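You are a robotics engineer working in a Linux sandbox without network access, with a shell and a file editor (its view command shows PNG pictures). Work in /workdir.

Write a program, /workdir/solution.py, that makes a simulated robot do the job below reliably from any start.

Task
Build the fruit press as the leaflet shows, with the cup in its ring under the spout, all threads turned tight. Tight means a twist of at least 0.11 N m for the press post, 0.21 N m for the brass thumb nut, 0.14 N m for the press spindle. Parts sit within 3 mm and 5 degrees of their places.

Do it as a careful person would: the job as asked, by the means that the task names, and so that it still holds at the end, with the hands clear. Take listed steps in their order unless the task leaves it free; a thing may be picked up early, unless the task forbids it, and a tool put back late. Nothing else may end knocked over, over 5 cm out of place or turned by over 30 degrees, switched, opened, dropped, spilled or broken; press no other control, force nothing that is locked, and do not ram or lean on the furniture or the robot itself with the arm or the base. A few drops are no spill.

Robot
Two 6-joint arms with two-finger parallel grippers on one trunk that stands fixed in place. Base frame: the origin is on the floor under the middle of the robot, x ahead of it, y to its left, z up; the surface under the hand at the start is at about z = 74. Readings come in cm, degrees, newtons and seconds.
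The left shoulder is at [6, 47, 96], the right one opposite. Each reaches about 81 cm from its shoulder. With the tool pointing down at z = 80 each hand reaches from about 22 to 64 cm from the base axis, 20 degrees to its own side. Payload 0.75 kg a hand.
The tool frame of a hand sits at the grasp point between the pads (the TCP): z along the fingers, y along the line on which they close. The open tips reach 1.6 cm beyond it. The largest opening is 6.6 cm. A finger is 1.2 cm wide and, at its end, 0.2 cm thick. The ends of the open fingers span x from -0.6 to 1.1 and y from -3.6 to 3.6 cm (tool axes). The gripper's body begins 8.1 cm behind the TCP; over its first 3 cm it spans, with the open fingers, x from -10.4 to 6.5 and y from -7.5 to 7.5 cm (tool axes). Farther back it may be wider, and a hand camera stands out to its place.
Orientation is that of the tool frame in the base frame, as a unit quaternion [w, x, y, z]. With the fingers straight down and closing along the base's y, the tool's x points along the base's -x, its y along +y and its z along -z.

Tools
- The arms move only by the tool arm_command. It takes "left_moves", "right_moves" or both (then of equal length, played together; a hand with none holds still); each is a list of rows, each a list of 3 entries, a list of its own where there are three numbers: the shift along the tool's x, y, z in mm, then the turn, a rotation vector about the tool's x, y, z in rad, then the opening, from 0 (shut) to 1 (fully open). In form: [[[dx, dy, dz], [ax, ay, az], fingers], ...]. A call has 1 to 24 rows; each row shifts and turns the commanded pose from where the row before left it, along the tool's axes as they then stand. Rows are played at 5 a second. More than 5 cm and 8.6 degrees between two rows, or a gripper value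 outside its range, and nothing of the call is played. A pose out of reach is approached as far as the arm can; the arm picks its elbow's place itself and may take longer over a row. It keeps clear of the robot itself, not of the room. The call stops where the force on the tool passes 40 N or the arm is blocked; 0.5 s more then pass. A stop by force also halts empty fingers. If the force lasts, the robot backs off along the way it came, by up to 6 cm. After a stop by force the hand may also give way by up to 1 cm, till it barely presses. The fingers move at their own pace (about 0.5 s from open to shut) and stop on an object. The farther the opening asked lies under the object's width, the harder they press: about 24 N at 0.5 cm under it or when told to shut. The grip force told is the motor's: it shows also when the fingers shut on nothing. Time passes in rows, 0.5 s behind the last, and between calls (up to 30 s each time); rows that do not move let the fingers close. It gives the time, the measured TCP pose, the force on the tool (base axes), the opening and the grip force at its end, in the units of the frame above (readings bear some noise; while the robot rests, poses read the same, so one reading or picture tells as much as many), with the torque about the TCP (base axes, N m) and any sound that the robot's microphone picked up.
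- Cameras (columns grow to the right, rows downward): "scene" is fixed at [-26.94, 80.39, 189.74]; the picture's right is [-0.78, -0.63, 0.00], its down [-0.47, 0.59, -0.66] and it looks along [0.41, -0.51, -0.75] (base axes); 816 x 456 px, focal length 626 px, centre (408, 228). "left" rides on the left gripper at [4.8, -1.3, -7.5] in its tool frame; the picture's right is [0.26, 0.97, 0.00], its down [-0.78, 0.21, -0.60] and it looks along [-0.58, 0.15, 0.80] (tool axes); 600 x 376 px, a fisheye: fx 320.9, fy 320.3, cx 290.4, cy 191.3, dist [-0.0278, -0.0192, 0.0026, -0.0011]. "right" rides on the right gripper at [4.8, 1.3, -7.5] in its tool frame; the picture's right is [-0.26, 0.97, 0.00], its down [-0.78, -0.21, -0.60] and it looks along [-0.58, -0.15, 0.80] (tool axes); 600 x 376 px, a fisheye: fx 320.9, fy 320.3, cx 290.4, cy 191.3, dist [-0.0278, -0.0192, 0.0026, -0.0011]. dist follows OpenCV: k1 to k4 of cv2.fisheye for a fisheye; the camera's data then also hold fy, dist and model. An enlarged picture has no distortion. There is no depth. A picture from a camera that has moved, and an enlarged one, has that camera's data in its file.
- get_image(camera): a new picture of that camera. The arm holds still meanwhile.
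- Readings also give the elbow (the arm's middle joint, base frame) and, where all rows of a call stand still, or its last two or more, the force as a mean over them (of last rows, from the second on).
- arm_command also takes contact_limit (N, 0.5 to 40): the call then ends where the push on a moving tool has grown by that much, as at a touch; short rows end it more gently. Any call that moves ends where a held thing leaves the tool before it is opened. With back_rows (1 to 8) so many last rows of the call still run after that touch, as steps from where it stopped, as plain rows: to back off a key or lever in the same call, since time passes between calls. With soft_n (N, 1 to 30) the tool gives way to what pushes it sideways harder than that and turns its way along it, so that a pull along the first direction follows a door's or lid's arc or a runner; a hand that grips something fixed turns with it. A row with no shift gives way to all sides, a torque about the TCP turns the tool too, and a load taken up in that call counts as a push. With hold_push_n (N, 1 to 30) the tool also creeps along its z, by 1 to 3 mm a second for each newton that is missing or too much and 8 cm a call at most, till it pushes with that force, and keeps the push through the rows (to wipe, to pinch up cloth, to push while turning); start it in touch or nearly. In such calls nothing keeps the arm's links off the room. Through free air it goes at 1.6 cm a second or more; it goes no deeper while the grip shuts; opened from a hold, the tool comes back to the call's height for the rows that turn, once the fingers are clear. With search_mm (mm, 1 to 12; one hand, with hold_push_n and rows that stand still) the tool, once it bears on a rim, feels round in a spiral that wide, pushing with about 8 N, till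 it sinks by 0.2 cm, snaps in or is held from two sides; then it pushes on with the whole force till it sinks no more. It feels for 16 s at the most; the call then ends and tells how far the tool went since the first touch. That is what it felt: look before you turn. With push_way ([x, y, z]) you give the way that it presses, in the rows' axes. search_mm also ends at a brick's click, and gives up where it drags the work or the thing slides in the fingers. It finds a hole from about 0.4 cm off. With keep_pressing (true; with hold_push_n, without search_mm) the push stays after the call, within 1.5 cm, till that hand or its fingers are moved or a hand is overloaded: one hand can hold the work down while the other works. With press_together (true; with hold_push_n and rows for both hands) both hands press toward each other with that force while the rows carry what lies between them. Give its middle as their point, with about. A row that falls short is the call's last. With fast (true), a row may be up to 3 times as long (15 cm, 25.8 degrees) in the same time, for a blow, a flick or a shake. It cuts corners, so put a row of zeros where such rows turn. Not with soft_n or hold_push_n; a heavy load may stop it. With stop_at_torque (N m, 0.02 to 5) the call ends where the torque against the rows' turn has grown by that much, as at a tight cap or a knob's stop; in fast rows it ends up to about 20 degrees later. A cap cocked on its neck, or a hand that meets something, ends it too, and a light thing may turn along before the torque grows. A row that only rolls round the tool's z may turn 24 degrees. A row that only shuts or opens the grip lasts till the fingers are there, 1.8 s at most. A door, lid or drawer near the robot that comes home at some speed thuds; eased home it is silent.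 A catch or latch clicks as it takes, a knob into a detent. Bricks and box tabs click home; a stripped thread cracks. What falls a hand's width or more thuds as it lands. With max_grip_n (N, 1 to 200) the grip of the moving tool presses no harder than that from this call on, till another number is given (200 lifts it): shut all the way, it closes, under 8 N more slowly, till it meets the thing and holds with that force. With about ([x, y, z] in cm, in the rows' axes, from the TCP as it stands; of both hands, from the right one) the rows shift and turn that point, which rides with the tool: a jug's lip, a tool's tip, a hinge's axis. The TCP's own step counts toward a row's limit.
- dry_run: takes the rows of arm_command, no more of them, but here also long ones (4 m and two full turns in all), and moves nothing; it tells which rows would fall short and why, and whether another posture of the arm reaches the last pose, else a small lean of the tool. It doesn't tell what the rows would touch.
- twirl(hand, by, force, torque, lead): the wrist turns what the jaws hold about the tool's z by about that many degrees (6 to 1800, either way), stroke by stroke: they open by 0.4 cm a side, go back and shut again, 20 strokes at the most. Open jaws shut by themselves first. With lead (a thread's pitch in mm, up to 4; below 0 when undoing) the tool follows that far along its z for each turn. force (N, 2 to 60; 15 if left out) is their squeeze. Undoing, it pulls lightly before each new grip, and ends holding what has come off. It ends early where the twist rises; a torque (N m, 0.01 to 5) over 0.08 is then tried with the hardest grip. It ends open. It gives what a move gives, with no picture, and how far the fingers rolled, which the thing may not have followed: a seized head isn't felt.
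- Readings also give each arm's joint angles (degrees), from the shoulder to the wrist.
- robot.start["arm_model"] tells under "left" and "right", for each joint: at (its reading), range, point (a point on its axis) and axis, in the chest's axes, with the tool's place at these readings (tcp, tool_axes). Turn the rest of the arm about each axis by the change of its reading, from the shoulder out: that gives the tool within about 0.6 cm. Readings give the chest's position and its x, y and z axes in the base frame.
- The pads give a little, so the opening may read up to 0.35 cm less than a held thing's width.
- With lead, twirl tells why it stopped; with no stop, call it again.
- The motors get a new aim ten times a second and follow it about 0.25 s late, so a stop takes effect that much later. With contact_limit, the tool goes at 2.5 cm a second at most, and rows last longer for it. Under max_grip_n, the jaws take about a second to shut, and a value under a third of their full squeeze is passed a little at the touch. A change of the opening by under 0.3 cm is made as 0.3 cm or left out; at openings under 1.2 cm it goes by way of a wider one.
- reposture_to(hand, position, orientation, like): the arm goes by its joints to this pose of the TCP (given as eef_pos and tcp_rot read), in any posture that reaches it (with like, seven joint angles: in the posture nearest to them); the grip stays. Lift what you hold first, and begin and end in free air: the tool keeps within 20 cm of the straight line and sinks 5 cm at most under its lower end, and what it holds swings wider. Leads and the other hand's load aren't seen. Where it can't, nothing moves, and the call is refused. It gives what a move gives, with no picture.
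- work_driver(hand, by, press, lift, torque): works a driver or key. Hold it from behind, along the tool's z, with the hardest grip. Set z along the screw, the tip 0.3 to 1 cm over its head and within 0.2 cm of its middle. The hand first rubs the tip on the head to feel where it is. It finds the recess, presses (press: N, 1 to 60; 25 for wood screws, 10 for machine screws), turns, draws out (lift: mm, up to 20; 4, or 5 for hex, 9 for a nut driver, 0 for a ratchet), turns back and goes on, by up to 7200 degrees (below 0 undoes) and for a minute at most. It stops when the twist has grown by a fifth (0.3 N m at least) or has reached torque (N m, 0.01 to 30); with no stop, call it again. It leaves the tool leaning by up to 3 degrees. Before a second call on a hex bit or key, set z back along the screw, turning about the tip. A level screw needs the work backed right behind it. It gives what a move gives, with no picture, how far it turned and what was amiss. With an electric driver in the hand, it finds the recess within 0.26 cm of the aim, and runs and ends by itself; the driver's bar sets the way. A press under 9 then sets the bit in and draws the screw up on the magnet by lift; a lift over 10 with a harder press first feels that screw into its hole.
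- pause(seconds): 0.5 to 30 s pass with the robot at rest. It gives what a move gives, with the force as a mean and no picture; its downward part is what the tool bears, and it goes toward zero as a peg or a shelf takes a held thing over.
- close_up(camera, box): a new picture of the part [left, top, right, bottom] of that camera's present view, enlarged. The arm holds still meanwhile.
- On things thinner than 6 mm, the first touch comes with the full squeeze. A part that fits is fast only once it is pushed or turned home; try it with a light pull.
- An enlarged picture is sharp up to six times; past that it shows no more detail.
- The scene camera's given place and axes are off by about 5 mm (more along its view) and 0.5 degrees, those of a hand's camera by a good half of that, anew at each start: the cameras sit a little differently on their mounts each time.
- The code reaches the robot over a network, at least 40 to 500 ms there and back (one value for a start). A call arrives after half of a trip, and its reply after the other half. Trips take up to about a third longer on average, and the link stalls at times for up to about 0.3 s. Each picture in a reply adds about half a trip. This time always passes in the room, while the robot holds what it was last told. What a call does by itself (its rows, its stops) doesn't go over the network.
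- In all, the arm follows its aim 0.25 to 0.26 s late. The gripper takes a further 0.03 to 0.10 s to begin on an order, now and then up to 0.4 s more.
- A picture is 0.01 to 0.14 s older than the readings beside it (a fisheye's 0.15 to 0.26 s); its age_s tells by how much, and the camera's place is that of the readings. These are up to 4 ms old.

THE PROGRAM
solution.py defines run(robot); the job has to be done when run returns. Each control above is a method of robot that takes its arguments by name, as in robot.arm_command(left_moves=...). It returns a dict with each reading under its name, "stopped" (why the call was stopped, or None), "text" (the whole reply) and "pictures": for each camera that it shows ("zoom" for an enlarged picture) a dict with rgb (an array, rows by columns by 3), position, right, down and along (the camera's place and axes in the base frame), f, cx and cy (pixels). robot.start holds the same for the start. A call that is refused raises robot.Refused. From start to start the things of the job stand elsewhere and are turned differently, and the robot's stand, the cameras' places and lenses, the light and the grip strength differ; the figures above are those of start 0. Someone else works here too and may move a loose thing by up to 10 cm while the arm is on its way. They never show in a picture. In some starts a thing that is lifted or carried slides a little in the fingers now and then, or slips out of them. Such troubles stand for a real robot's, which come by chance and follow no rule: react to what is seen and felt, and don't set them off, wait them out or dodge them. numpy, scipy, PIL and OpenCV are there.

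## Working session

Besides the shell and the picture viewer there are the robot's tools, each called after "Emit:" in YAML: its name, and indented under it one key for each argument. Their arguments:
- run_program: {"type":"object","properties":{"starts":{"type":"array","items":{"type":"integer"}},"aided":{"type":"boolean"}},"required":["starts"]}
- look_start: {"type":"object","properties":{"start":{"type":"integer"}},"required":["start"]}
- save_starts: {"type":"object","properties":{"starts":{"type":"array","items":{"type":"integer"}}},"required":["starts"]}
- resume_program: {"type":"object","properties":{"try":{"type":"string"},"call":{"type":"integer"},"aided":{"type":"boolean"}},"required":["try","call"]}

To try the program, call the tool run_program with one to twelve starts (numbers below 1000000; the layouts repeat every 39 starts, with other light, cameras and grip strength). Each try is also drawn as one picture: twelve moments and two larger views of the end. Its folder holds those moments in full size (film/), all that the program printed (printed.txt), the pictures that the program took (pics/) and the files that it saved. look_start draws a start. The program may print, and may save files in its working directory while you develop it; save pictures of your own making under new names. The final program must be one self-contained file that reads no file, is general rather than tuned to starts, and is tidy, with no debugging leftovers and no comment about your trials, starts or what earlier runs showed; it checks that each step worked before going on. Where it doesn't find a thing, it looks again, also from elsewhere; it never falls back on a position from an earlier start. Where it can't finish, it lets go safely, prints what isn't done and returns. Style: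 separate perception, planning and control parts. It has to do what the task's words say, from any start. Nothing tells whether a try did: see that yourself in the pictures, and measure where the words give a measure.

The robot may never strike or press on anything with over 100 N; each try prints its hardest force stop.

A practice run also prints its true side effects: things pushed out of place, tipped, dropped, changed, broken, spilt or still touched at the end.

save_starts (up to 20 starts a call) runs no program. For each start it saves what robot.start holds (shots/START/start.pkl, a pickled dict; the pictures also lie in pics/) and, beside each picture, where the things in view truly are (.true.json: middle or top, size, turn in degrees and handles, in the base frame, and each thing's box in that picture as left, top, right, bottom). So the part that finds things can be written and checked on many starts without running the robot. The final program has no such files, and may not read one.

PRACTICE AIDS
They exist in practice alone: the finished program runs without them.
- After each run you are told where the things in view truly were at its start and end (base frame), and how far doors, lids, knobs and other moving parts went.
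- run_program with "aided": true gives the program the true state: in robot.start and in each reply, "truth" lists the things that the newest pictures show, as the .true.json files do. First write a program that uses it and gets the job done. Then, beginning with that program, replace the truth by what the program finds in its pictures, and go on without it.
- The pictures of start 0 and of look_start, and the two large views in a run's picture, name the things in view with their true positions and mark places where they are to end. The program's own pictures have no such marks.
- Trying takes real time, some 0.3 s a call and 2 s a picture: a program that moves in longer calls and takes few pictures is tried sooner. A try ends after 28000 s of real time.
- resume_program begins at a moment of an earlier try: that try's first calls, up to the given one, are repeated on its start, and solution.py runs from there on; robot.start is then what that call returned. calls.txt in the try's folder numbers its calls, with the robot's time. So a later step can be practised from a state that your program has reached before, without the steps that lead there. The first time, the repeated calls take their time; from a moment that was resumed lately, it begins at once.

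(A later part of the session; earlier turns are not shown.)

```bash
cd /workdir; cat src/e_scene.py
```

```text
# ======================================================================================================================
# Perception: what is where
# ======================================================================================================================

class Part:
    """A thing of the job. It stands free at a pose, or has a seat in a rack or the press, or is held in a hand.

    If it is missing, it has only the pose at which it was last seen."""

    def __init__(self, name, shape):
        self.name, self.shape = name, shape
        self.pose = self.rack = self.seat = self.target = self.taken_at = self.last_seen = None

    @property
    def solids(self):
        return [] if self.pose is None else placed(self.pose, self.shape.solids)


class Top(namedtuple("Top", "level low high")):
    """A level area, between its lowest and highest corner."""

    def has(self, place):
        return (self.low < place[:2]).all() and (place[:2] < self.high).all()

    def around(self, place, within):
        return self._replace(low=np.maximum(self.low, place[:2] - within), high=np.minimum(self.high, place[:2] + within))


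class World:
    """All that is known about the bench."""

    def __init__(self, calibration):
        self.calibration = calibration
        self.base = Part("base", BASE)
        self.stave_rack, self.post_rack = Part("stave rack", STAVE_RACK), Part("post rack", POST_RACK)
        self.staves = self._racked("stave", STAVE, self.stave_rack, STAVE_SEATS)
        self.posts = self._racked("post", POST, self.post_rack, POST_SEATS)
        self.nuts = self._racked("nut", NUT, self.post_rack, NUT_SEATS)
        self.hoop, self.ram, self.yoke = Part("hoop", HOOP), Part("ram", RAM), Part("yoke", YOKE)
        self.spindle, self.cup, self.leaflet = Part("spindle", SPINDLE), Part("cup", CUP), Part("leaflet", LEAFLET)
        self.loose = [self.stave_rack, self.post_rack, self.hoop, self.ram, self.yoke, self.cup, self.leaflet, self.spindle]
        self.parts = [self.base, *self.loose, *self.staves, *self.posts, *self.nuts]
        self.surveyed = False

    @staticmethod
    def _racked(name, shape, rack, seats):
        parts = [Part(f"{name} {k + 1}", shape) for k in range(len(seats))]
        for part, seat in zip(parts, seats):
            part.rack, part.seat = rack, seat
        return parts

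    @property
    def press(self):
        return self.calibration.press

    def contents(self, rack):
        return [part for part in self.parts if part.rack is rack]

    def shape_of(self, part, without=None):
        """A part's shape with whatever stands in it."""
        return part.shape.joined([(inner.shape, inner.seat) for inner in self.contents(part) if inner is not without])

    def put(self, part, frame):
        part.pose = frame
        for inner in self.contents(part):
            inner.pose = None if frame is None else frame @ inner.seat

    def build_in(self, part, seat, target):
        part.rack, part.seat, part.pose, part.target = self.base, seat, self.press @ seat, target

    def take_out(self, part, frame):
        """Takes note that a part is in no seat, but has this pose."""
        part.rack = part.seat = part.target = None
        self.put(part, frame)

    def settle(self, part, frame, target):
        """Takes note of where a part is seen, in its place or not."""
        self.take_out(part, frame)
        if target.holds(part.shape, inv(self.press) @ frame):
            self.build_in(part, inv(self.press) @ frame, target)

    def lose(self, part, frame):
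        part.last_seen = frame
        self.take_out(part, None)

    @property
    def missing(self):
        return [part for part in self.parts if part.last_seen is not None]

    def seated(self, target):
        return next((part for part in self.parts if part.target is target), None)

    def supply(self, shape):
        """The parts of a shape that are still to be built in; one that has come out of its rack goes first."""
        parts = [part for part in self.parts if part.shape is shape and not part.target]
        return [part for part in parts if not part.rack][:1] or parts

    def has_twin(self, part, frame):
        """Whether another part of the same shape already fills much of the room that a part would take at a pose."""
        twins = Solids([solid for other in self.parts if other.shape is part.shape and other is not part for solid in other.solids])
        return np.mean(twins.clearance(moved(frame, balls_in(part.shape.solids)[:, :3])[:, None], 0, 1) < 0.3) > 0.3

    def vacancy(self, part, rest=np.eye(4)):
        """The test whether a part, in one of its rests, could be at a pose without being deep in another part."""
        others, balls = Solids(self.part_solids([part, *self.contents(part)])), balls_in(placed(rest, self.shape_of(part).solids))
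        return lambda frame: (others.clearance(moved(frame, balls[:, :3])[None], balls[:, 3], 1)[0] > -1.3
                              and not self.has_twin(part, frame @ rest))

    def part_solids(self, without=()):
        self.put(self.base, self.press)
        return [solid for part in self.parts if part not in without for solid in part.solids]

    def tops(self):
        """The level tops on which loose parts may rest, the bench first."""
        middle = self.press[:2, 3]
        tops = [Top(TABLE, middle - [25, 63], middle + [40, 63]), Top(TABLE + BOARD_TOP, middle - [19, 17], middle + [13, 17])]
        if self.surveyed:
            racks = [corners_of(rack.solids[0]) for rack in (self.stave_rack, self.post_rack)]
            tops += [Top(rack[:, 2].max(), rack[:, :2].min(0) - 2, rack[:, :2].max(0) + 2) for rack in racks]
            tops.append(Top(TABLE + SLOT_TOP, middle - 10, middle + 10))
        return tops

    def obstacles(self, without=()):
        """Everything that an arm has to keep off, with all the room that parts not yet found might fill."""
        x, y = self.press[:2, 3]
        solids = room_solids(self.press) + self.part_solids(without)
        solids += [tube(17, (0, 14), frame=standing(*part.last_seen[:2, 3], TABLE)) for part in self.missing]
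        if not self.surveyed:
            solids.append(block((0, 200), both(200), (0, TABLE + 17)))
        if self.leaflet.pose is None:
            solids.append(block((x + 17, 200), (y - 60, y + 5), (0, TABLE + 27)))
        return solids


Finding = namedtuple("Finding", "pose support share")
NOTHING = Finding(np.eye(4), 0.0, 0.0)
LEAFLET_YAWS = np.arange(-40, 41, 2.0)
UPRIGHT, LYING, FOUND = spread([0.6, 0.6, 0.12], [0.3, 0.3, 3]), spread([0.6, 0.6, 0.5], [10, 6, 4]), 0.42

# How far a load may be from where the fingers took it, ever wider: its slide, its lean toward a pad and its swing.
LOAD_DOUBTS = (0.25, 1.2, 3), (0.3, 1.2, 7), (0.6, 3, 14), (0.8, 5, 25)


def footprint(picture, top):
    """The middle and half sizes of the piece of a top that a picture shows, or None."""
    cells = np.stack(grid(*(np.arange(top.low[i], top.high[i] + 1, 2.0) for i in (0, 1)), top.level + 2), 1)
    cells = cells[picture.shows(np.eye(4), cells), :2]
    return ((cells.min(0) + cells.max(0)) / 2, np.ptp(cells, axis=0) / 2 + 3) if len(cells) > 12 else None


def finding_in(picture, shape, guess, doubt):
    """How well a shape, fitted near a guess, agrees with the edges and colours of one picture."""
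    fit = fit_shape([picture], shape, guess, doubt)
    share = fit.seen / len(shape.edges)
    colour = min(colour_shares(picture, shape, fit.pose).values(), default=0)
    return Finding(fit.pose, fit.support * min(1, 0.2 + colour), share * (fit.seen >= 20))


def confirmed(pictures, shape, guess, doubt):
    """Fits a shape in each picture by itself, as the cameras' poses disagree a little, and blends what they find."""
    findings = [finding_in(picture, shape, guess, doubt) for picture in pictures]
    supports, shares = np.array([finding[1:] for finding in findings]).T
    weights = shares * supports ** 4 + 1e-9
    twist = weights @ to_twist(inv(guess) @ np.array([finding.pose for finding in findings])) / weights.sum()
    return Finding(guess @ from_twist(twist), shares ** 2 @ supports / ((shares ** 2).sum() + 0.02), shares.sum())


def find_shape(pictures, shape, tops, vacant=lambda frame: True, doubt=UPRIGHT, yaws=None):
    """The vacant pose on one of some tops at which a shape agrees best with some pictures."""
    leads, spots = [], np.array([point for _, point in shape.spots])
    for picture, top in itertools.product(pictures, tops):
        area = footprint(picture, top)
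        leads += [(score, frame, picture) for score, frame in (likely_places(picture, shape, area, yaws, top.level) if area else ())
                  if top.has(frame[:3, 3]) and picture.shows(frame, spots).mean() > 0.25 and vacant(frame)]
    findings = [finding_in(picture, shape, guess, doubt) for _, guess, picture in sorted(leads, key=lambda lead: -lead[0])[:10]]
    distinct = []
    for finding in sorted(findings, key=lambda finding: -finding.support * finding.share / (finding.share + 0.1)):
        if len(distinct) < 3 and all(norm(finding.pose[:3, 3] - other[:3, 3]) > 1.5 for other in distinct):
            distinct.append(finding.pose)
    return max((confirmed(pictures, shape, guess, doubt) for guess in distinct), key=lambda found: found.support, default=NOTHING)


class Eyes:
    """Takes pictures with the hands' cameras and keeps the calibration and the world up to date with them."""

    def __init__(self, robot, world, arms):
        self.robot, self.world, self.arms, self.calibration = robot, world, arms, world.calibration
        self.zoom = Zoom(robot.start["pictures"]["left"])
        self.scene = self.press_in_scene = None

    def _aim(self, picture, without=()):
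        """Gives a picture its camera's true pose and all that may hide something from it, but for some parts."""
        without = [inner for part in without for inner in (part, *self.world.contents(part))]
        if picture.anchored is None:
            picture.camera = self.arms[picture.hand].chain.camera(picture.joints)
        else:
            picture.camera = self.world.press @ picture.anchored
        picture.hiders = picture.robot_solids + room_solids(self.world.press)[1:2] + self.world.part_solids(without)
        picture.hiders += [solid for part, solids in picture.loads if part not in without for solid in solids]
        return picture

    def photograph(self, hand, points, margin=0.04, without=()):
        """An enlarged picture that holds some points."""
        arm, mount = self.arms[hand], self.arms[hand].chain.mount
        box = self.zoom.box_for(moved(inv(arm.tool @ mount), points), margin)
        picture = Picture(self.robot.close_up(camera=hand, box=box)["pictures"]["zoom"])
        picture.hand, picture.joints, picture.anchored = hand, arm.joints, None
        for sign in (1, -1):
            picture.cover(moved(inv(mount), finger_corners(arm.width, sign, (1.7, -4.4, -5.6))), 0.012 * picture.focal)
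        picture.robot_solids = [solid for other in self.arms.values() if other is not arm
                                for solid in other.solids]
        picture.loads = [(other.load, other.load_solids) for other in self.arms.values() if other.load]
        return self._aim(picture, without)

    def _from_scene(self, data):
        """A picture of the scene camera, with the arms covered up."""
        picture = Picture(data)
        for solid in (solid for arm in self.arms.values() for solid in arm.solids):
            picture.cover(moved(inv(picture.camera), corners_of(solid)), 1)
        picture.hand, picture.robot_solids, picture.loads = "scene", [], []
        return picture

    def overview(self, reply):
        """Finds the press roughly in the picture of the scene camera. Tells whether that worked."""
        self.scene = self._from_scene(reply["pictures"]["scene"])
        found = find_shape([self.scene], BASE, [Top(TABLE, (25, -25), (72, 35))], doubt=spread([1, 1, 0.3], [0.4, 0.4, 3]),
                           yaws=np.arange(-20, 21, 4.0))
        if found.support > 0.25:
            self.calibration.expect(found.pose[:2, 3], 2.0 if found.support > 0.55 else 4.0)
        return found.support > 0.55

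    def align_scene(self):
        """Measures where the scene camera takes the press to be, once the press's true place is known."""
        self.press_in_scene = press = self.world.press
        fit = fit_shape([self.overlook(press[:3, 3], 18)], BASE, press, spread([1.5, 1.5, 0.7], [0.4, 0.4, 1]))
        note("scene", support=fit.support, err=to_twist(inv(press) @ fit.pose))
        if fit.support > 0.5:
            self.press_in_scene = fit.pose

    def overlook(self, place, within):
        """An enlarged piece of the scene camera's view that shows the bench round a place."""
        points = corners_of(block(both(within), both(within), (0, within), standing(*place[:2], TABLE)))
        pixels = self.scene.pixels(moved(inv(self.scene.stated), points)).clip(0, self.scene.size).astype(int)
        box = [*pixels.min(0).tolist(), *pixels.max(0).tolist()]
        picture = self._from_scene(self.robot.close_up(camera="scene", box=box)["pictures"]["zoom"])
        picture.anchored = inv(self.press_in_scene) @ picture.stated
        return picture

    def sight_press(self, hand):
        """Looks at the press and calibrates with it. Tells whether it was seen."""
        calibration, arm = self.calibration, self.arms[hand]
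        doubt = calibration.doubt(hand, arm.joints)
        off = math.sqrt(np.trace(doubt[:3, :3])) + 10 * math.sqrt(np.trace(doubt[3:, 3:]))
        corners = [corners_of(solid) for solid in BASE.solids if off > 0.3 or solid[0][2, 3] > 2]
        picture = self.photograph(hand, moved(calibration.press, np.vstack(corners)), 0.02 + min(0.3, off / 50), [self.world.base])
        fit = fit_shape([picture], BASE, calibration.press, 2 * doubt)
        if fit.support < 0.7 and off > 0.25:
            area, yaws = (calibration.press[:3, 3], min(30, 3 + 2 * off)), yaw_of(calibration.press) + np.arange(-9, 10, 3.0)
            leads = [lead for lift in (-3, -1.5, 0, 1.5, 3) for lead in likely_places(picture, BASE, area, yaws, TABLE + lift, 0.4, 2)]
            fits = [fit_shape([picture], BASE, guess, spread(1, 3)) for _, guess in sorted(leads, key=lambda lead: -lead[0])[:3]]
            fit = max([fit, *fits], key=lambda fit: fit.support * (fit.seen >= 60))
        note("press", hand, off=off, support=fit.support, seen=fit.seen, err=to_twist(inv(calibration.press) @ fit.pose) * [1, 1, 1, 57, 57, 57], show=(picture, BASE, fit.pose), quiet=off < 0.3 and fit.support > 0.7)
        if fit.seen < 60 or fit.support < (0.7 if off > 0.25 else 0.55):
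            return False
        calibration.add(hand, arm.joints, inv(picture.camera) @ fit.pose, fit.information)
        return True

    def at_press(self, hand, part, points):
        """A close picture of a part by the press, its camera anchored to the rest of the press as it shows there."""
        world, picture = self.world, self.photograph(hand, points, 0.15, [self.world.base])
        shape, doubt = world.shape_of(world.base, part), self.calibration.doubt(hand, picture.joints)
        picture.hiders += part.solids
        fit = fit_shape([picture], shape, world.press, 3 * doubt)
        note("anchor", hand, support=fit.support, seen=fit.seen, err=to_twist(inv(world.press) @ fit.pose) * [1, 1, 1, 57, 57, 57], show=(picture, shape, fit.pose))
        if fit.seen >= 40 and fit.support > 0.45:
            seen = inv(picture.camera) @ fit.pose
            if fit.support > 0.6:
                self.calibration.add(hand, picture.joints, seen, fit.information)
            picture.anchored = inv(seen)
        return picture

    def measure(self, part, pictures, guess, doubts):
        """The pose of a part that is about where it is guessed to be, or None. A wider doubt has to pay off."""
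        pictures, fit = [self._aim(picture, [part]) for picture in pictures], None
        for doubt in doubts:
            if fit is None or fit.support < 0.75:
                wider = fit_shape(pictures, part.shape, guess, doubt)
                fit = wider if fit is None or (wider.support > fit.support + 0.05 and wider.seen > 0.7 * fit.seen) else fit
        for picture in pictures:
            note("measure", part.name, picture.hand, support=fit.support, seen=fit.seen, err=to_twist(inv(guess) @ fit.pose) * [1, 1, 1, 57, 57, 57], show=(picture, part.shape, fit.pose))
        return fit.pose if fit.seen >= 12 and fit.support > part.shape.least_support else None

    def measure_load(self, arm, pictures):
        """Measures how a hand holds its load. Tells whether the load was seen."""
        guess, pads = arm.load_pose, arm.tool @ shift(PAD_MIDDLE, 0, 1.0)
        seen = self.measure(arm.load, pictures, guess, [spread_about(guess, pads, [slide, 0.1, slide], [lean, swing, 1.2])
                                                        for slide, lean, swing in LOAD_DOUBTS])
        if seen is not None:
            arm.in_tool = inv(arm.tool) @ seen
        return seen is not None

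    def locate(self, hand, part):
        """Looks closely at a part, and at the rack that it stands in. Tells whether it is still about there."""
        world = self.world
        picture = self.photograph(hand, moved(part.pose, part.shape.corners), 0.25 if part.rack else 0.1)
        if part.rack:
            stages = [(part.rack, world.shape_of(part.rack), [0.6, 0.6, 0.12], [0.3, 0.3, 3]),
                      (part, part.shape, [0.1, 0.1, 0.05], [1.5, 1.5, 2])]
        elif lean_of(part.pose) < 20:
            stages = [(part, part.shape, [0.6, 0.6, 0.12], [1, 1, 3])]
        else:
            stages = [(part, part.shape, [0.4, 0.4, 0.08], [1, 1, 3])]
        for seen, shape, shifts, degrees in stages:
            doubt = spread_about(seen.pose, pose(moved(seen.pose, seen.shape.middle)), shifts, degrees)
            fit = fit_shape([self._aim(picture, [seen])], shape, seen.pose, doubt)
            note("locate", seen.name, support=fit.support, colour=colour_shares(picture, seen.shape, fit.pose, 4).get(seen.shape.telltale, 1), seen=fit.seen, err=to_twist(inv(seen.pose) @ fit.pose) * [1, 1, 1, 57, 57, 57], show=(picture, shape, fit.pose))
            if (fit.seen < 12 or fit.support < seen.shape.least_support - 0.05
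                    or colour_shares(picture, seen.shape, fit.pose, 4).get(seen.shape.telltale, 1) < 0.5):
                return False
            world.put(seen, fit.pose)
        return True

    def locate_load(self, arm, holder):
        """The pose at which one hand's camera sees the other hand's load, or None."""
        guess, part = holder.load_pose, holder.load
        picture = self.photograph(arm.hand, moved(guess, part.shape.corners), 0.1)
        return self.measure(part, [picture], guess, [spread_about(guess, holder.tool, shifts, degrees)
                                                     for shifts, degrees in ((0.3, 2), (0.5, 5))])

    def scan(self, hand):
        """A wide picture of what lies beyond the fingers."""
        return self.photograph(hand, moved(self.arms[hand].chain.camera(self.arms[hand].joints), [(-0.65, -1.1, 1), (0.65, 0.2, 1)]), 0)

    def search(self, part, pictures, near=None, guesses=()):
        """The pose at which some pictures show a loose part: at a guessed one, near a place or anywhere; or None."""
        world = self.world
        tops = [top if near is None else top.around(near, 16) for top in world.tops()]
        pictures = [self._aim(picture, [part]) for picture in pictures]
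        findings = [confirmed(pictures, part.shape, guess, spread([0.4, 0.4, 0.4], [2, 2, 3])) for guess in guesses]
        if part is world.spindle:
            findings.append(self._racked_spindle(pictures))
        else:
            findings.append(find_shape(pictures, world.shape_of(part), tops if world.surveyed else tops[:1],
                                       world.vacancy(part), yaws=LEAFLET_YAWS if part is world.leaflet else None))
        for rest in part.shape.rests if world.surveyed or part is world.spindle else ():
            found = find_shape(pictures, part.shape.laid(rest), tops, world.vacancy(part, rest), LYING)
            findings.append(found._replace(pose=found.pose @ rest))
        note("search", part.name, supports=np.array([f.support for f in findings]))
        found = max(findings, key=lambda found: found.support * (not world.has_twin(part, found.pose)))
        note("found", at=found.pose[:3, 3], yaw=yaw_of(found.pose), lean=lean_of(found.pose), show=(pictures[-1], part.shape, found.pose) if world.surveyed else None)
        return found.pose if found.support > FOUND and not world.has_twin(part, found.pose) else None

    def _racked_spindle(self, pictures):
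        if self.world.post_rack.pose is None:
            return NOTHING
        upright, doubt = self.world.post_rack.pose @ SPINDLE_SEAT, spread([0.4, 0.4, 0.15], [1, 1, 10])
        picture = max(pictures, key=lambda picture: picture.shows(upright, SPINDLE.edges[:, :3]).sum())
        turned = [finding_in(picture, SPINDLE, upright @ turn("z", yaw), doubt) for yaw in range(0, 180, 20)]
        return confirmed(pictures, SPINDLE, max(turned, key=lambda found: found.support).pose, doubt)
```

```bash
cd /workdir; sed -n 1,330p src/h_job.py
```

```text
# ======================================================================================================================
# The job
# ======================================================================================================================

SHORT_STROKE, FIRM_TWIST, CRANK_PUSH, ARM_FRICTION = 35, 0.24, 8.0, 10.0

# How far a part may be from where it was left.
IN_SEAT, ON_BOARD = spread([0.1, 0.1, 0.3], [2, 2, 3]), spread([0.25, 0.25, 0.05], [0.3, 0.3, 3])
ON_STUD, IN_BUSH = spread([0.03, 0.03, 0.3], [0.2, 0.2, 2]), spread([0.05, 0.05, 0.12], [0.7, 0.7, 10])

# Rounds of the first look: where, from the press, each hand's camera looks on its own side, and where the scene's.
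SURVEYS = [(((-12, 10), (14, 12), (14, 38), (-8, 46), (-6, 28)), ((28, -25),)),
           (((-14, 22), (4, 18), (22, 26), (6, 52), (-14, 56)), ((0, -42), (0, -10), (0, 22), (0, 50), (28, 10)))]


class Job:
    def __init__(self, robot):
        start = robot.start
        self.robot = robot
        self.calibration = Calibration({hand: inv(tool_reading(start, hand)) @ Picture(start["pictures"][hand]).stated for hand in SIDES})
        self.arms = {}
        self.arms.update({hand: Arm(robot, chain, self.arms) for hand, chain in self.calibration.chains.items()})
        self.world = World(self.calibration)
        self.eyes = Eyes(robot, self.world, self.arms)

    def other(self, arm):
        return self.arms[other_hand(arm.hand)]

    @property
    def holder(self):
        return next((arm for arm in self.arms.values() if arm.load), None)

    def space(self, arm, opening=None, without=()):
        """The room that an arm has as things stand."""
        other, load = self.other(arm), arm.load and placed(arm.in_tool, arm.load.shape.solids)
        solids = self.world.obstacles(without) + other.solids + other.load_solids
        return Space(arm.chain, solids, max(arm.width, arm.opening) if opening is None else opening, load)

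    def make_room(self, arm, postures):
        """Parks the other arm if it is in the way of some postures."""
        other = self.other(arm)
        if not other.load and Space(arm.chain, other.solids).clearance(postures).min() < 3:
            self.park(other)

    def route(self, arm, joints, margin, keep=0.85):
        """A free way to a posture, if possible one that keeps the load upright; or None."""
        space = self.space(arm)
        path = space.route(arm.joints, joints, margin, arm.in_tool[:3, 2], keep) if arm.load else None
        return space.route(arm.joints, joints, margin, None, keep) if path is None else path

    def go(self, arm, joints, margin=2.5):
        """Takes an arm to a posture on a free way."""
        if np.isnan(joints).any():
            raise Stuck(f"the place is out of the {arm.hand} arm's reach")
        if np.abs(joints - arm.joints).max() < 0.01:
            return
        if not arm.in_step:
            arm.get_in_step()
        self.make_room(arm, joints[None])
        path = self.route(arm, joints, margin)
        if path is None and np.abs(joints - parking(arm.hand)).max() > 5:
            self.park(self.other(arm))
            path = self.route(arm, joints, margin)
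        if path is None:
            path = self.route(arm, joints, margin, 0.3)
        if path is None:
            raise Stuck(f"no free way for the {arm.hand} arm")
        if not arm.follow(path, 0.8 if arm.load else 1.0):
            raise Stuck(f"the {arm.hand} arm was stopped on its way")

    def park(self, arm):
        if np.abs(arm.joints - parking(arm.hand)).max() > 5:
            self.go(arm, parking(arm.hand))
            arm.get_in_step()

    def wake(self):
        """Brings both hands over the bench; one that starts by the wall or beyond it first climbs clear of it."""
        sure = self.eyes.overview(self.robot.start)
        for arm in self.arms.values():
            aside = arm.tool[1, 3] - self.world.press[1, 3]
            if aside > 45:
                if aside < 72 and arm.tool[2, 3] < WALL_TOP - 2:
                    arm.follow(np.linspace(arm.joints, arm.joints + [20, 0, 0, 0, 0, 0], 9), 0.5)
                arm.follow(way_up(arm.chain, arm.joints, WALL_TOP + 9), 0.5)
                arm.follow(np.linspace(arm.joints, np.where([1, 0, 0, 0, 0, 1], parking(arm.hand), arm.joints), 30))
            arm.follow(np.linspace(arm.joints, parking(arm.hand), 30))
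            arm.get_in_step()
        if not sure:
            self.eyes.overview(self.robot.get_image(camera="scene"))

    def calibrate(self, arm):
        """Looks at the press from postures that differ as much as they can."""
        hand, calibration = arm.hand, self.calibration
        tried = [arm.joints]
        while len(tried) < 15:
            count = sum(sighting.hand == hand for sighting in calibration.sightings)
            if count >= 7:
                return
            margin = 5.0 if count < 2 else 3.0
            postures, far = viewpoints(self.space(arm), moved(calibration.press, (-2, 0, 5)), (26, 32, 40), margin)
            novelty = norm((postures[:, None] - tried) * [2, 1.5, 1, 0.7, 1, 0.5], axis=2).min(1)
            downward = -arm.chain.tool(postures)[:, 2, 2]
            merit = np.minimum(novelty, 40 + 30 * count) - far - 0.12 * np.abs(postures - arm.joints).max(1)
            tried.append(postures[(merit + 100 * downward / (1 + count)).argmax()])
            self.go(arm, tried[-1], margin)
            self.eyes.sight_press(hand)
        raise Stuck(f"the {hand} camera does not find the press")

    def look_at(self, arm, target, distances, avoid=()):
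        """Moves a camera to look down at a point, if it can from a place that differs from those to avoid."""
        postures, far = viewpoints(self.space(arm), target, distances)
        if len(postures):
            tools = arm.chain.tool(postures)
            merit = -150 * tools[:, 2, 2] - far - 0.15 * np.abs(postures - arm.joints).max(1)
            for place in avoid:
                merit -= 6 * (15 - norm((tools @ arm.chain.mount)[:, :3, 3] - place, axis=1)).clip(0)
            self.go(arm, postures[merit.argmax()])
        return len(postures) > 0

    def survey(self):
        """Calibrates both arms and finds all parts; for those that do not show at once, it looks from other places."""
        world, pictures = self.world, []
        for arm in self.arms.values():
            self.calibrate(arm)
            self.park(arm)
        self.eyes.align_scene()
        for spots, overlooked in SURVEYS:
            for arm in self.arms.values():
                for x, y in spots:
                    if self.look_at(arm, moved(world.press, (x, y * SIDES[arm.hand], 2)), (40, 46)):
                        pictures.append(self.eyes.scan(arm.hand))
                self.park(arm)
            pictures += [self.eyes.overlook(moved(world.press, (x, y, 0)), 20) for x, y in overlooked]
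            for part in world.loose:
                if part.pose is None:
                    world.put(part, self.eyes.search(part, pictures))
            unseen = [part for part in world.loose if part.pose is None and part is not world.leaflet]
            self.pictures = pictures
            if not unseen:
                world.surveyed = True
                return
        raise Stuck(f"the {unseen[0].name} is not found")

    def lost(self, part, sign):
        """Takes note that a part is not where it was thought to be, and gives the trouble to raise."""
        self.world.lose(part, part.pose)
        return Stuck(f"the {part.name} has to be found again: {sign}")

    def find(self, part, target):
        """Looks for a missing part from several places: first about where it was last seen, then all over the bench."""
        world, near, pictures = self.world, moved(part.last_seen, part.shape.middle), []
        guesses = [frame for frame in (part.last_seen, part.taken_at, world.press @ target.seats[0], world.press @ target.home)
                   if frame is not None and norm(frame[:2, 3] - near[:2]) < 8]
        all_over = [moved(world.press, (x, y * side, 0)) for side in (1, -1) for x, y in SURVEYS[0][0]]
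        for spots, about in (([near] * 2, near), ([near], near), (all_over, None)):
            for x, y, _ in spots:
                spot = np.array([x, y, TABLE + 2])
                arm = min(self.arms.values(), key=lambda arm: norm(arm.chain.stand[:3, 3] - spot))
                if self.look_at(arm, spot, (36, 42), [picture.camera[:3, 3] for picture in pictures]):
                    pictures.append(self.eyes.scan(arm.hand))
            seen = self.eyes.search(part, pictures, about, guesses) if pictures else None
            if seen is not None:
                part.last_seen = None
                world.settle(part, seen, target)
                return
        raise Stuck(f"the {part.name} is not found")

    def study(self, part):
        """If a part lies on its side, measures that from two places close by, as it may lean on something."""
        if lean_of(part.pose) < 20:
            return
        middle, pictures = moved(part.pose, part.shape.middle), []
        arm = min(self.arms.values(), key=lambda arm: norm(arm.chain.stand[:3, 3] - middle))
        for _ in range(2):
            if self.look_at(arm, middle, (17, 20, 24), [picture.camera[:3, 3] for picture in pictures]):
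                pictures.append(self.eyes.photograph(arm.hand, moved(part.pose, part.shape.corners), 0.1, [part]))
        for shifts, degrees in ((0.7, 7), (0.3, 4)):
            seen = self.eyes.measure(part, pictures, part.pose, [spread_about(part.pose, pose(middle), shifts, degrees)])
            if seen is None:
                raise self.lost(part, "it no longer lies where it did")
            part.pose = seen

    def close_on(self, arm, part, frame, grip):
        """From a little way back, shuts the fingers on a part that has some pose. Tells whether they hold it."""
        goal = frame @ grip.tool
        arm.line(goal @ shift(z=-1.8), 0.5)
        arm.approach(goal, -1.2 * goal[:3, 2], [(PAD_MIDDLE, 0, 1.0)], 0.2, 4)
        if arm.stopped:
            return False
        error = to_twist(inv(goal) @ arm.tool)
        arm.open_to(0)
        note("closed", part.name, width=arm.width, wanted=grip.width, error=error * [1, 1, 1, 57, 57, 57], grip=self.robot.last[arm.hand + "_gripper_force"])
        if not -0.45 < arm.width - grip.width < 0.25:
            return False
        arm.load, arm.load_width, arm.in_tool = part, arm.width, inv(grip.tool @ from_twist(error * [1, 0, 1, 0, 1, 0]))
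        return True

    def let_go(self, arm):
        arm.load = None
        if not arm.opening:
            arm.open_to(opening_for(arm.width + 0.1, RELEASE_GAP))
        arm.withdraw(2, 0.25)
        arm.withdraw(3, 0.5)

    def lift(self, arm, way):
        """Lifts a load out of its seat. Tells whether it came; one that binds is eased and then pulled straight up."""
        start = arm.tool
        for attempt in range(3):
            if attempt:
                arm.relax()
                arm.push((PAD_MIDDLE, 0, 1.0), (2 + 3 * attempt) * UP, arm.joints)
            arm.line(pose(way) @ start, 0.3, free=False)
            note("lifted", rise=(arm.tool - start)[:3, 3], force=arm.force)
            if (arm.tool - start)[2, 3] > way[2] - 1.2:
                return True
        arm.line(start, 0.3, free=False)
        return False

    def pick_up(self, parts, target):
        """Takes one of some like parts. Gives the arm that holds it."""
        world = self.world
        self.study(parts[0])
        cost, hand, part, variant, grip, gap = plan_pick(world, parts, target)
        if not np.isfinite(cost):
            raise Stuck(f"no hand can grip the {part.name}")
        note("pick", part.name, hand, cost=cost, gap=gap, width=grip.width, at=moved(grip.tool, (PAD_MIDDLE, 0, 1)), tilt=180 - lean_of(part.pose @ variant @ grip.tool))
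        arm = self.arms[hand]
        arm.opening = opening_for(grip.width, gap)
        self.go(arm, arm.chain.joints_for(part.pose @ variant @ grip.tool @ shift(z=-5)))
        if not self.eyes.locate(hand, part):
            raise self.lost(part, "it is no longer where it was")
        if not self.close_on(arm, part, part.pose @ variant, grip):
            raise self.lost(part, "the fingers missed it")
        part.taken_at, in_press = part.pose, inv(world.press) @ part.pose
        world.take_out(part, None)
        by_seat = norm((in_press - target.seats[0])[:3, 3]) < 2.5
        if not self.lift(arm, world.press[:3, :3] @ target.way_out(in_press) if by_seat else LIFT * UP):
            part.pose = arm.load_pose
            self.let_go(arm)
            raise Stuck(f"the {part.name} binds in its seat")
        return arm

    def hand_over(self, giver, costs):
        """Passes a load to the other hand, whose grips have some costs. Tells whether that worked."""
        taker, part, world = self.other(giver), giver.load, self.world
        met = meeting(giver.chain, taker.chain, giver.grip, part.shape, np.where(costs < AWKWARD - 1, costs, np.inf), world.obstacles())
        if not met:
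            return False
        _, posture, grip = met
        note("hand over", part.name, cost=met[0], at=moved(grip.tool, (PAD_MIDDLE, 0, 1)))
        self.go(giver, posture)
        self.eyes.measure_load(giver, [self.eyes.photograph(giver.hand, moved(giver.load_pose, part.shape.corners))])
        taker.opening = opening_for(grip.width, TAKING_GAP)
        self.go(taker, taker.chain.joints_for(giver.load_pose @ grip.tool @ shift(z=-5)))
        seen = self.eyes.locate_load(taker, giver)
        taken = seen is not None and self.close_on(taker, part, seen, grip)
        self.let_go(giver if taken else taker)
        self.park(giver if taken else taker)
        return taken

    def set_down(self, arm, target=None):
        """Puts a load on a free spot, from where a target can be served if one is given."""
        part = arm.load
        spot = plan_rest(self.world, arm.chain, part, arm.grip, target)
        if spot is None and self.hand_over(arm, np.array([grip.cost for grip in part.shape.grips])):
            arm = self.holder
            spot = plan_rest(self.world, arm.chain, part, arm.grip, target)
        if spot is None:
            raise Stuck(f"there is no place to set the {part.name} down")
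        note("set down", part.name, at=(inv(self.world.press) @ spot)[:3, 3])
        self.go(arm, arm.chain.joints_for(shift(z=LIFT) @ spot @ inv(arm.in_tool)))
        arm.line(shift(z=-0.4) @ spot @ inv(arm.in_tool), 0.25, free=False)
        arm.relax()
        part.pose = pose((*arm.load_pose[:2, 3], spot[2, 3]), spot[:3, :3])
        self.let_go(arm)

    def choose_seat(self, arm, target):
        """The seat at which a hand can best let go of its load, turning the load's frame to suit; or None."""
        shape, world = arm.load.shape, self.world
        costs = putting_costs(arm.chain, world.obstacles(), shape, [arm.grip], target.within(world.press))[0]
        seat, way = np.unravel_index(costs.argmin(), costs.shape)
        note("seat", target.name, cost=costs.min(), seat=seat)
        if costs.min() > AWKWARD:
            return None
        arm.in_tool = arm.in_tool @ inv(shape.symmetries[way])
        return target.seats[seat]

    def attend(self, arm, joints, frame, shape, avoid=()):
        """Before a hand goes to a posture, brings the other one's camera to watch a part that will then have a pose."""
        other, world = self.other(arm), self.world
        coming = arm.chain.solids(joints, arm.width)
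        points = moved(frame, shape.corners + (shape.middle - shape.corners) * [0, 0, 0.1])
        points = np.vstack([points, *[points[points[:, 2] < points[:, 2].mean()]] * 2])
        space = Space(other.chain, world.obstacles() + arm.solids + arm.load_solids + coming + placed(frame, shape.solids))
        posture = side_view(space, other.joints, points, world.part_solids() + coming, arm.chain.camera(joints)[:3, 3],
                            arm.chain.tool(joints)[:3, 1], avoid)
        if posture is not None:
            self.go(other, posture)

    def look_at_seat(self, part, *frames):
        points = np.vstack([moved(frame, part.shape.corners) for frame in frames])
        return [self.eyes.at_press(hand, part, points) for hand in SIDES]

    def aim(self, arm, target, seat, avoid):
        """Brings a load to hover by its seat and measures it from two sides. Tells whether it hangs about as thought."""
        shape, press, thought = arm.load.shape, self.world.press, arm.in_tool
        hover = press @ pose(target.way_out(seat)) @ seat
        posture = arm.chain.joints_for(hover @ inv(thought))
        self.attend(arm, posture, hover, shape, avoid)
        self.go(arm, posture)
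        seen = self.eyes.measure_load(arm, self.look_at_seat(arm.load, arm.load_pose, press @ seat))
        return seen and gap_between(thought, arm.in_tool)[1] < 7

    def askew(self, arm, seat):
        """Looks whether a load has tipped or slid in the fingers instead of going onto its stud."""
        self.eyes.measure_load(arm, self.look_at_seat(arm.load, arm.load_pose))
        off = inv(self.world.press @ seat) @ arm.load_pose
        note("on stud", off=to_twist(off)[:3], lean=lean_of(off))
        return norm(off[:2, 3]) > 0.2 or off[2, 3] > 0.2 or lean_of(off) > 5

    def put_in(self, arm, target, seat):
        """Feeds a load into its seat. Tells whether it went in; if not, it is drawn out again or was not tried."""
        press, corners, floor = self.world.press, arm.load.shape.corners, seat[2, 3]

        def tool_at(height):
            return press @ shift(z=height - floor) @ seat @ inv(arm.in_tool)

        def height():
            return (inv(press) @ arm.load_pose)[2, 3]
```

```bash
cd /workdir; sed -n 330,612p src/h_job.py
```

```text
        lead = seat @ standing(0, 0, -0.3, -np.linspace(0, target.lead_in, 10)[1:])
        if target.lead_in:
            postures = arm.chain.joints_for(press @ lead @ inv(arm.in_tool))
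            if joint_room(postures).min() < 2.5:
                return False
            self.make_room(arm, postures)
        if height() > target.mouth + 2:
            arm.line(tool_at(target.mouth + 1.1), 0.3)
        above = 0.3 if target.thread else 0.05
        foot = moved(arm.in_tool, corners[corners[:, 2] < 0.5])
        arm.approach(tool_at(target.mouth + above), 0.8 * UP, foot, target.play, loose=UP, sunk=above + 0.35)
        lag, entered = np.clip(height() - target.mouth - above, 0, 0.8), max(target.mouth - 0.3, (target.mouth + floor) / 2)
        for goal in (target.mouth - 0.75, floor - 0.25, floor - 0.7):
            if goal < target.mouth - 0.7:
                arm.line(tool_at(goal - lag) @ arm.bias, 0.22, free=False)
                note("pushed", goal=goal - floor, lag=lag, at=to_twist(inv(press @ seat) @ arm.load_pose) * [1, 1, 1, 57, 57, 57], force=arm.force)
                if height() > entered or height() < floor + 0.15:
                    break
        if not target.seats[0][2, 3] - 0.35 < height() < min(floor + 0.3, entered) or (target.on_stud and self.askew(arm, seat)):
            arm.line(tool_at(target.mouth + target.hover[2]), 0.25, free=False)
            return False
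        if target.lead_in:
            arm.venture(press @ shift(z=-lag) @ lead @ inv(arm.in_tool) @ arm.bias, 0.35, free=False)
            note("led in", at=to_twist(inv(press @ seat) @ arm.load_pose) * [1, 1, 1, 57, 57, 57], force=arm.force, torque=arm.torque)
        arm.relax()
        return True

    def slide_in(self, arm, target, seat):
        """Sets a load down short of its seat and slides it there. Tells whether it got there; if not, it is drawn back."""
        press = self.world.press
        goal, back = press @ shift(z=-0.1) @ seat @ inv(arm.in_tool), press[:3, :3] @ (target.hover * [1, 1, 0])
        arm.line(pose(back) @ goal, 0.25, free=False)
        arm.line(pose(back / 3) @ goal, 0.25, free=False)
        off = arm.approach(goal, back / 3, [arm.in_tool[:3, 3]], target.play, loose=UP)
        note("slid", at=to_twist(inv(self.world.press @ seat) @ arm.load_pose) * [1, 1, 1, 57, 57, 57], force=arm.force)
        if off > 0.2:
            arm.line(pose(back) @ goal, 0.25, free=False)
        return off <= 0.2

    def inspect(self, arm, part, doubt):
        """Measures a part that this hand has let go of in the press, and checks that it sits in its place."""
        world, target = self.world, part.target
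        for attempt in range(2):
            self.attend(arm, arm.joints, part.pose, part.shape, [self.other(arm).eye] * attempt)
            pictures = self.look_at_seat(part, part.pose)
            seen = self.eyes.measure(part, pictures, world.press @ part.seat, [doubt, 9 * doubt])
            if seen is not None:
                note("placed", part.name, off=to_twist(inv(world.press @ part.seat) @ seen) * [1, 1, 1, 57, 57, 57], at=(inv(world.press) @ seen)[:3, 3], yaw=yaw_of(inv(world.press) @ seen))
            if seen is not None and (attempt or target.holds(part.shape, inv(world.press) @ seen)):
                world.settle(part, seen, target)
                if not part.target:
                    raise Stuck(f"the {part.name} does not sit in its place")
                return
        raise self.lost(part, "it is not seen in its place")

    def fit_part(self, shape, target):
        """Brings a part of some shape into its seat."""
        world, eyes = self.world, []
        for attempt in range(8):
            arm = self.holder or self.pick_up(world.supply(shape), target)
            part, seat = arm.load, self.choose_seat(arm, target)
            if seat is None or len(eyes) == 4:
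                costs = putting_costs(self.other(arm).chain, world.obstacles(), shape, shape.grips, target.within(world.press))
                if len(eyes) == 4 or not self.hand_over(arm, costs.min((1, 2))):
                    self.set_down(arm, target)
                eyes = []
            elif self.aim(arm, target, seat, eyes[attempt % 2:]) and (self.slide_in if target.slides else self.put_in)(arm, target, seat):
                yaw = yaw_of(inv(world.press) @ arm.load_pose)
                world.build_in(part, standing(*seat[:3, 3], yaw) if target.thread else target.home, target)
                self.let_go(arm)
                self.inspect(arm, part, ON_BOARD if target.slides else IN_SEAT)
                return
            else:
                eyes.append(self.other(arm).eye)
        raise Stuck(f"the {target.name} does not go in")

    def stroke(self, arm, sweep, part, degrees, steps=1, **options):
        """Grips a part, turns it by up to some degrees, and swings back open.

        Gives the turn, and the greatest twist at the ends of the steps in which it was made."""
        thread, bearings = part.target.thread, sweep.bearings[:1 + round(degrees / 5)]
        frames = self.world.press @ part.seat @ shift(z=thread.pitch * (bearings - bearings[0]) / 360)
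        tools, twists = sweep.tools(frames, bearings), []
        arm.open_to(0)
        if not -0.45 < arm.width - thread.hold.width < 0.25:
            raise self.lost(part, "the fingers that were to turn it missed it")
        for piece in np.array_split(tools[1:], min(steps, len(tools) - 1)):
            through = arm.trace(piece, 1.3 if degrees > SHORT_STROKE else 0.7, free=False, **options)
            twists.append(arm.torque[2])
            if not through:
                break
        reached = gap_between(tools, arm.tool)[1].argmin()
        note("stroke", turned=bearings[0] - bearings[reached], width=arm.width, twist=np.array(twists), off=to_twist(inv(tools[reached]) @ arm.tool)[:3], true=tr(self.robot, 'press post' if thread is POST_THREAD else 'brass thumb nut'))
        arm.opening = opening_for(thread.hold.width, SWEEP_GAP)
        if not through or steps > 1:
            arm.open_to(arm.opening)
        if not through:
            arm.get_in_step()
        arm.trace(sweep.tools(frames[reached], bearings[reached::-1]), 1.3)
        return bearings[0] - bearings[reached], max(twists)

    def screw_home(self, part, target):
        """Turns a post or a nut, which sits on its thread, down till it is tight.

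        Long strokes take it most of the way. In short ones the fingers, which hold more than the twist that is asked
        for, slip on it without being thrown off. The last stroke goes in steps, to read the twist."""
        thread, world, home = target.thread, self.world, target.home
        ends = [world.press @ target.seats[0], world.press @ home]
        sweeps = [plan_sweep(arm.chain, world.obstacles([part]), ends, thread.hold) for arm in self.arms.values()]
        if not any(sweeps):
            raise Stuck(f"no hand can turn the {target.name}")
        sweep = max(sweep for sweep in sweeps if sweep)
        arm = self.arms[sweep.hand]
        note("sweep", sweep.hand, tilt=sweep.tilt, span=np.ptp(sweep.bearings))

        def seat_with(left):
            return home @ shift(z=thread.pitch * left / 360)

        for attempt in range(4):
            left = np.clip(360 * (part.seat[2, 3] - home[2, 3]) / thread.pitch, 0, 360 * thread.turns)
            long_strokes = attempt < 2 and left > 450
            self.make_room(arm, arm.chain.joints_for(sweep.tools(ends[0], sweep.bearings)))
            arm.opening = opening_for(thread.hold.width, SWEEP_GAP)
            world.build_in(part, seat_with(left), target)
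            first = sweep.tools(part.pose, sweep.bearings[0])
            self.go(arm, arm.chain.joints_for(first @ shift(z=-2)))
            arm.line(first, 0.4)
            due, twists = left - 240 if long_strokes else min(1.3 * left + 120, 700), [0, 0]
            while due > 20 and min(twists[-2:]) < FIRM_TWIST:
                if long_strokes:
                    turned, twist = self.stroke(arm, sweep, part, due, stop_at_torque=0.27)
                    due = due if turned > min(due, np.ptp(sweep.bearings)) - 30 else 0
                else:
                    turned, twist = self.stroke(arm, sweep, part, SHORT_STROKE)
                due, left, twists = due - max(turned, 20), max(0, left - turned), twists + [twist]
                world.build_in(part, seat_with(left), target)
            twist = 0 if long_strokes else self.stroke(arm, sweep, part, SHORT_STROKE, 7)[1]
            self.let_go(arm)
            self.inspect(arm, part, ON_STUD)
            if part.seat[2, 3] < home[2, 3] + thread.leeway and twist > 1.25 * thread.twist:
                return
        raise Stuck(f"the {target.name} does not get tight")

    def lean_on(self, arm, crank, foot):
        """Pushes ever harder, square to a bar that has stopped. Tells whether it stands firm.

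        The reading of a push holds the joints' friction as far as the push runs along the arm."""
        angle = crank.angle_of(arm.tool, foot)
        for ahead in (-14, 5):
            arm.line(crank.tools(foot, angle + ahead), 0.35, free=False)
        posture, angle = arm.joints, crank.angle_of(arm.tool, foot)
        way, touch = crank.way_at(angle), moved(arm.tool, crank.finger)
        along = abs(way @ turn("z", crank.bearing)[:3, 0])
        needed, felt = CRANK_PUSH + ARM_FRICTION * along, 0
        for force in np.arange(3, 20 + 8 * along, 2):
            arm.push(crank.finger, force * (way - 0.35 * UP), posture)
            slide = moved(arm.tool, crank.finger) - touch
            note("lean", force=force, F=-arm.force @ way, need=needed, went=slide @ way, slide=slide, read=arm.force, radius=norm((moved(arm.tool, crank.finger) - foot)[:2]))
            if norm(slide[:2]) > 1.5 or slide[2] > 0.7:
                break
            felt = max(felt, -arm.force @ way)
            if arm.stopped or felt > needed:
                break
        arm.relax()
        return felt > needed - 2

    def push_round(self, arm, crank, foot, start, closing):
        """Makes one stroke of a crank, in small steps if the spindle is closing on the ram. Tells whether it stood firm."""
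        step = 10 if closing else 30
        for angle in np.arange(start, crank.span, step):
            goal = min(angle + step, crank.span)
            arm.trace(crank.tools(foot, np.linspace(angle, goal, 4)[1:]), 0.35, free=False)
            reached = crank.angle_of(arm.tool, foot)
            note("push", angle=int(reached), lag=goal - reached, up=(arm.tool - crank.tools(foot, goal))[2, 3], F=-arm.force @ crank.way_at(reached), radius=norm((moved(arm.tool, crank.finger) - foot)[:2]))
            if arm.stopped:
                arm.get_in_step()
            elif goal - reached < (13 if closing else 24) and -arm.force @ crank.way_at(reached) < CRANK_PUSH + ARM_FRICTION:
                continue
            return self.lean_on(arm, crank, foot)
        return False

    def crank_home(self, part, target):
        """Pushes the spindle's bar round, half a turn at a time, till the spindle bears hard on the ram."""
        world, pitch = self.world, target.thread.pitch
        ends = [(world.press @ seat)[:3, 3] for seat in (target.seats[0], target.home)]
        cranks = [plan_crank(arm.chain, world.obstacles([part]), *ends) for arm in self.arms.values()]
        if not any(cranks):
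            raise Stuck(f"no hand can turn the {target.name}")
        crank = max(crank for crank in cranks if crank)
        arm = self.arms[crank.hand]
        note("crank", crank)
        for _ in range(2 * target.thread.turns + 6):
            arm.opening, foot = 0, part.pose[:3, 3]
            start = crank.entry(arm.chain, part.pose)[0]
            bar = start + (crank.first - yaw_of(part.pose) - start) % 180
            self.make_room(arm, arm.chain.joints_for(crank.tools(foot, np.linspace(start, crank.span, 6))))
            self.go(arm, arm.chain.joints_for(crank.HOP @ crank.tools(foot, start)), 1.0)
            arm.line(crank.tools(foot, start), 0.4, free=False)
            firm = self.push_round(arm, crank, foot, start, part.seat[2, 3] < target.home[2, 3] + 0.5)
            reached = crank.angle_of(arm.tool, foot)
            if not arm.in_step:
                arm.get_in_step()
            arm.line(crank.tools(foot, reached - 8), 0.35, free=False)
            arm.line(crank.HOP @ crank.tools(foot, reached - 8), 0.4)
            turned = max(0, reached + crank.AHEAD - bar)
            world.build_in(part, part.seat @ standing(0, 0, -pitch * turned / 360, -turned), target)
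            self.inspect(arm, part, IN_BUSH)
            if firm and part.seat[2, 3] < target.home[2, 3] + target.thread.leeway:
                arm.opening = FULL_OPENING / 2
                return
        raise Stuck(f"the {target.name} does not get tight")

    def fetch_early(self, part, target):
        """Moves a part from behind the press to the front, if the press would bar the way to it once it is built."""
        world = self.world
        if part in world.missing:
            self.find(part, target)
        if not self.holder and moved(inv(world.press) @ part.pose, part.shape.middle)[0] > 0:
            self.study(part)
            if barred_later(world, part, target):
                self.pick_up([part], target)
        if self.holder:
            self.set_down(self.holder, target)

    def install(self, shape, target):
        """Does one step of the leaflet, or what is left of it."""
        for part in self.world.missing:
            self.find(part, target)
        if not self.world.seated(target):
            self.fit_part(shape, target)
        if target.thread:
            (self.screw_home if target.on_stud else self.crank_home)(self.world.seated(target), target)

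    def free_hands(self):
        """After some trouble, takes the push off both arms and draws empty hands back from what they are at."""
        for arm in self.arms.values():
            if not arm.in_step:
                arm.get_in_step()
            if not arm.load and (not arm.opening or self.space(arm).clearance(arm.joints[None])[0] < 1):
                arm.relax()
                self.let_go(arm)

    def persist(self, work, *details, attempts=6):
        """Does some work, and after each trouble gets the hands free and takes it up again."""
        for attempt in range(attempts):
            try:
                if attempt:
                    self.free_hands()
                return work(*details)
            except (Stuck, self.robot.Refused) as trouble:
                if isinstance(trouble, Slipped):
                    self.world.lose(trouble.part, trouble.frame)
                if attempt == attempts - 1:
                    raise Stuck(trouble) from trouble
                print(f"Again: {trouble}.")
                note("trouble", trouble)

    def stand_clear(self):
        """Sets down whatever a hand still holds and takes both hands away from the press."""
        for arm in self.arms.values():
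            if arm.load:
                self.set_down(arm)
        for arm in self.arms.values():
            self.park(arm)


def run(robot):
    job, steps = Job(robot), list(STEPS)
    try:
        job.persist(job.wake, attempts=2)
        job.persist(job.survey, attempts=3)
        job.persist(job.fetch_early, job.world.spindle, SPINDLE_TARGET)
        job.persist(job.fetch_early, job.world.cup, CUP_TARGET)
        while steps:
            job.persist(job.install, *steps[0])
            steps.pop(0)
    except Stuck as trouble:
        print(f"Not done, since {trouble}: {', '.join(target.name for _, target in steps)}.")
    try:
        job.persist(job.stand_clear, attempts=3)
    except Stuck as trouble:
        print(f"The hands are not clear of the work, since {trouble}.")
```

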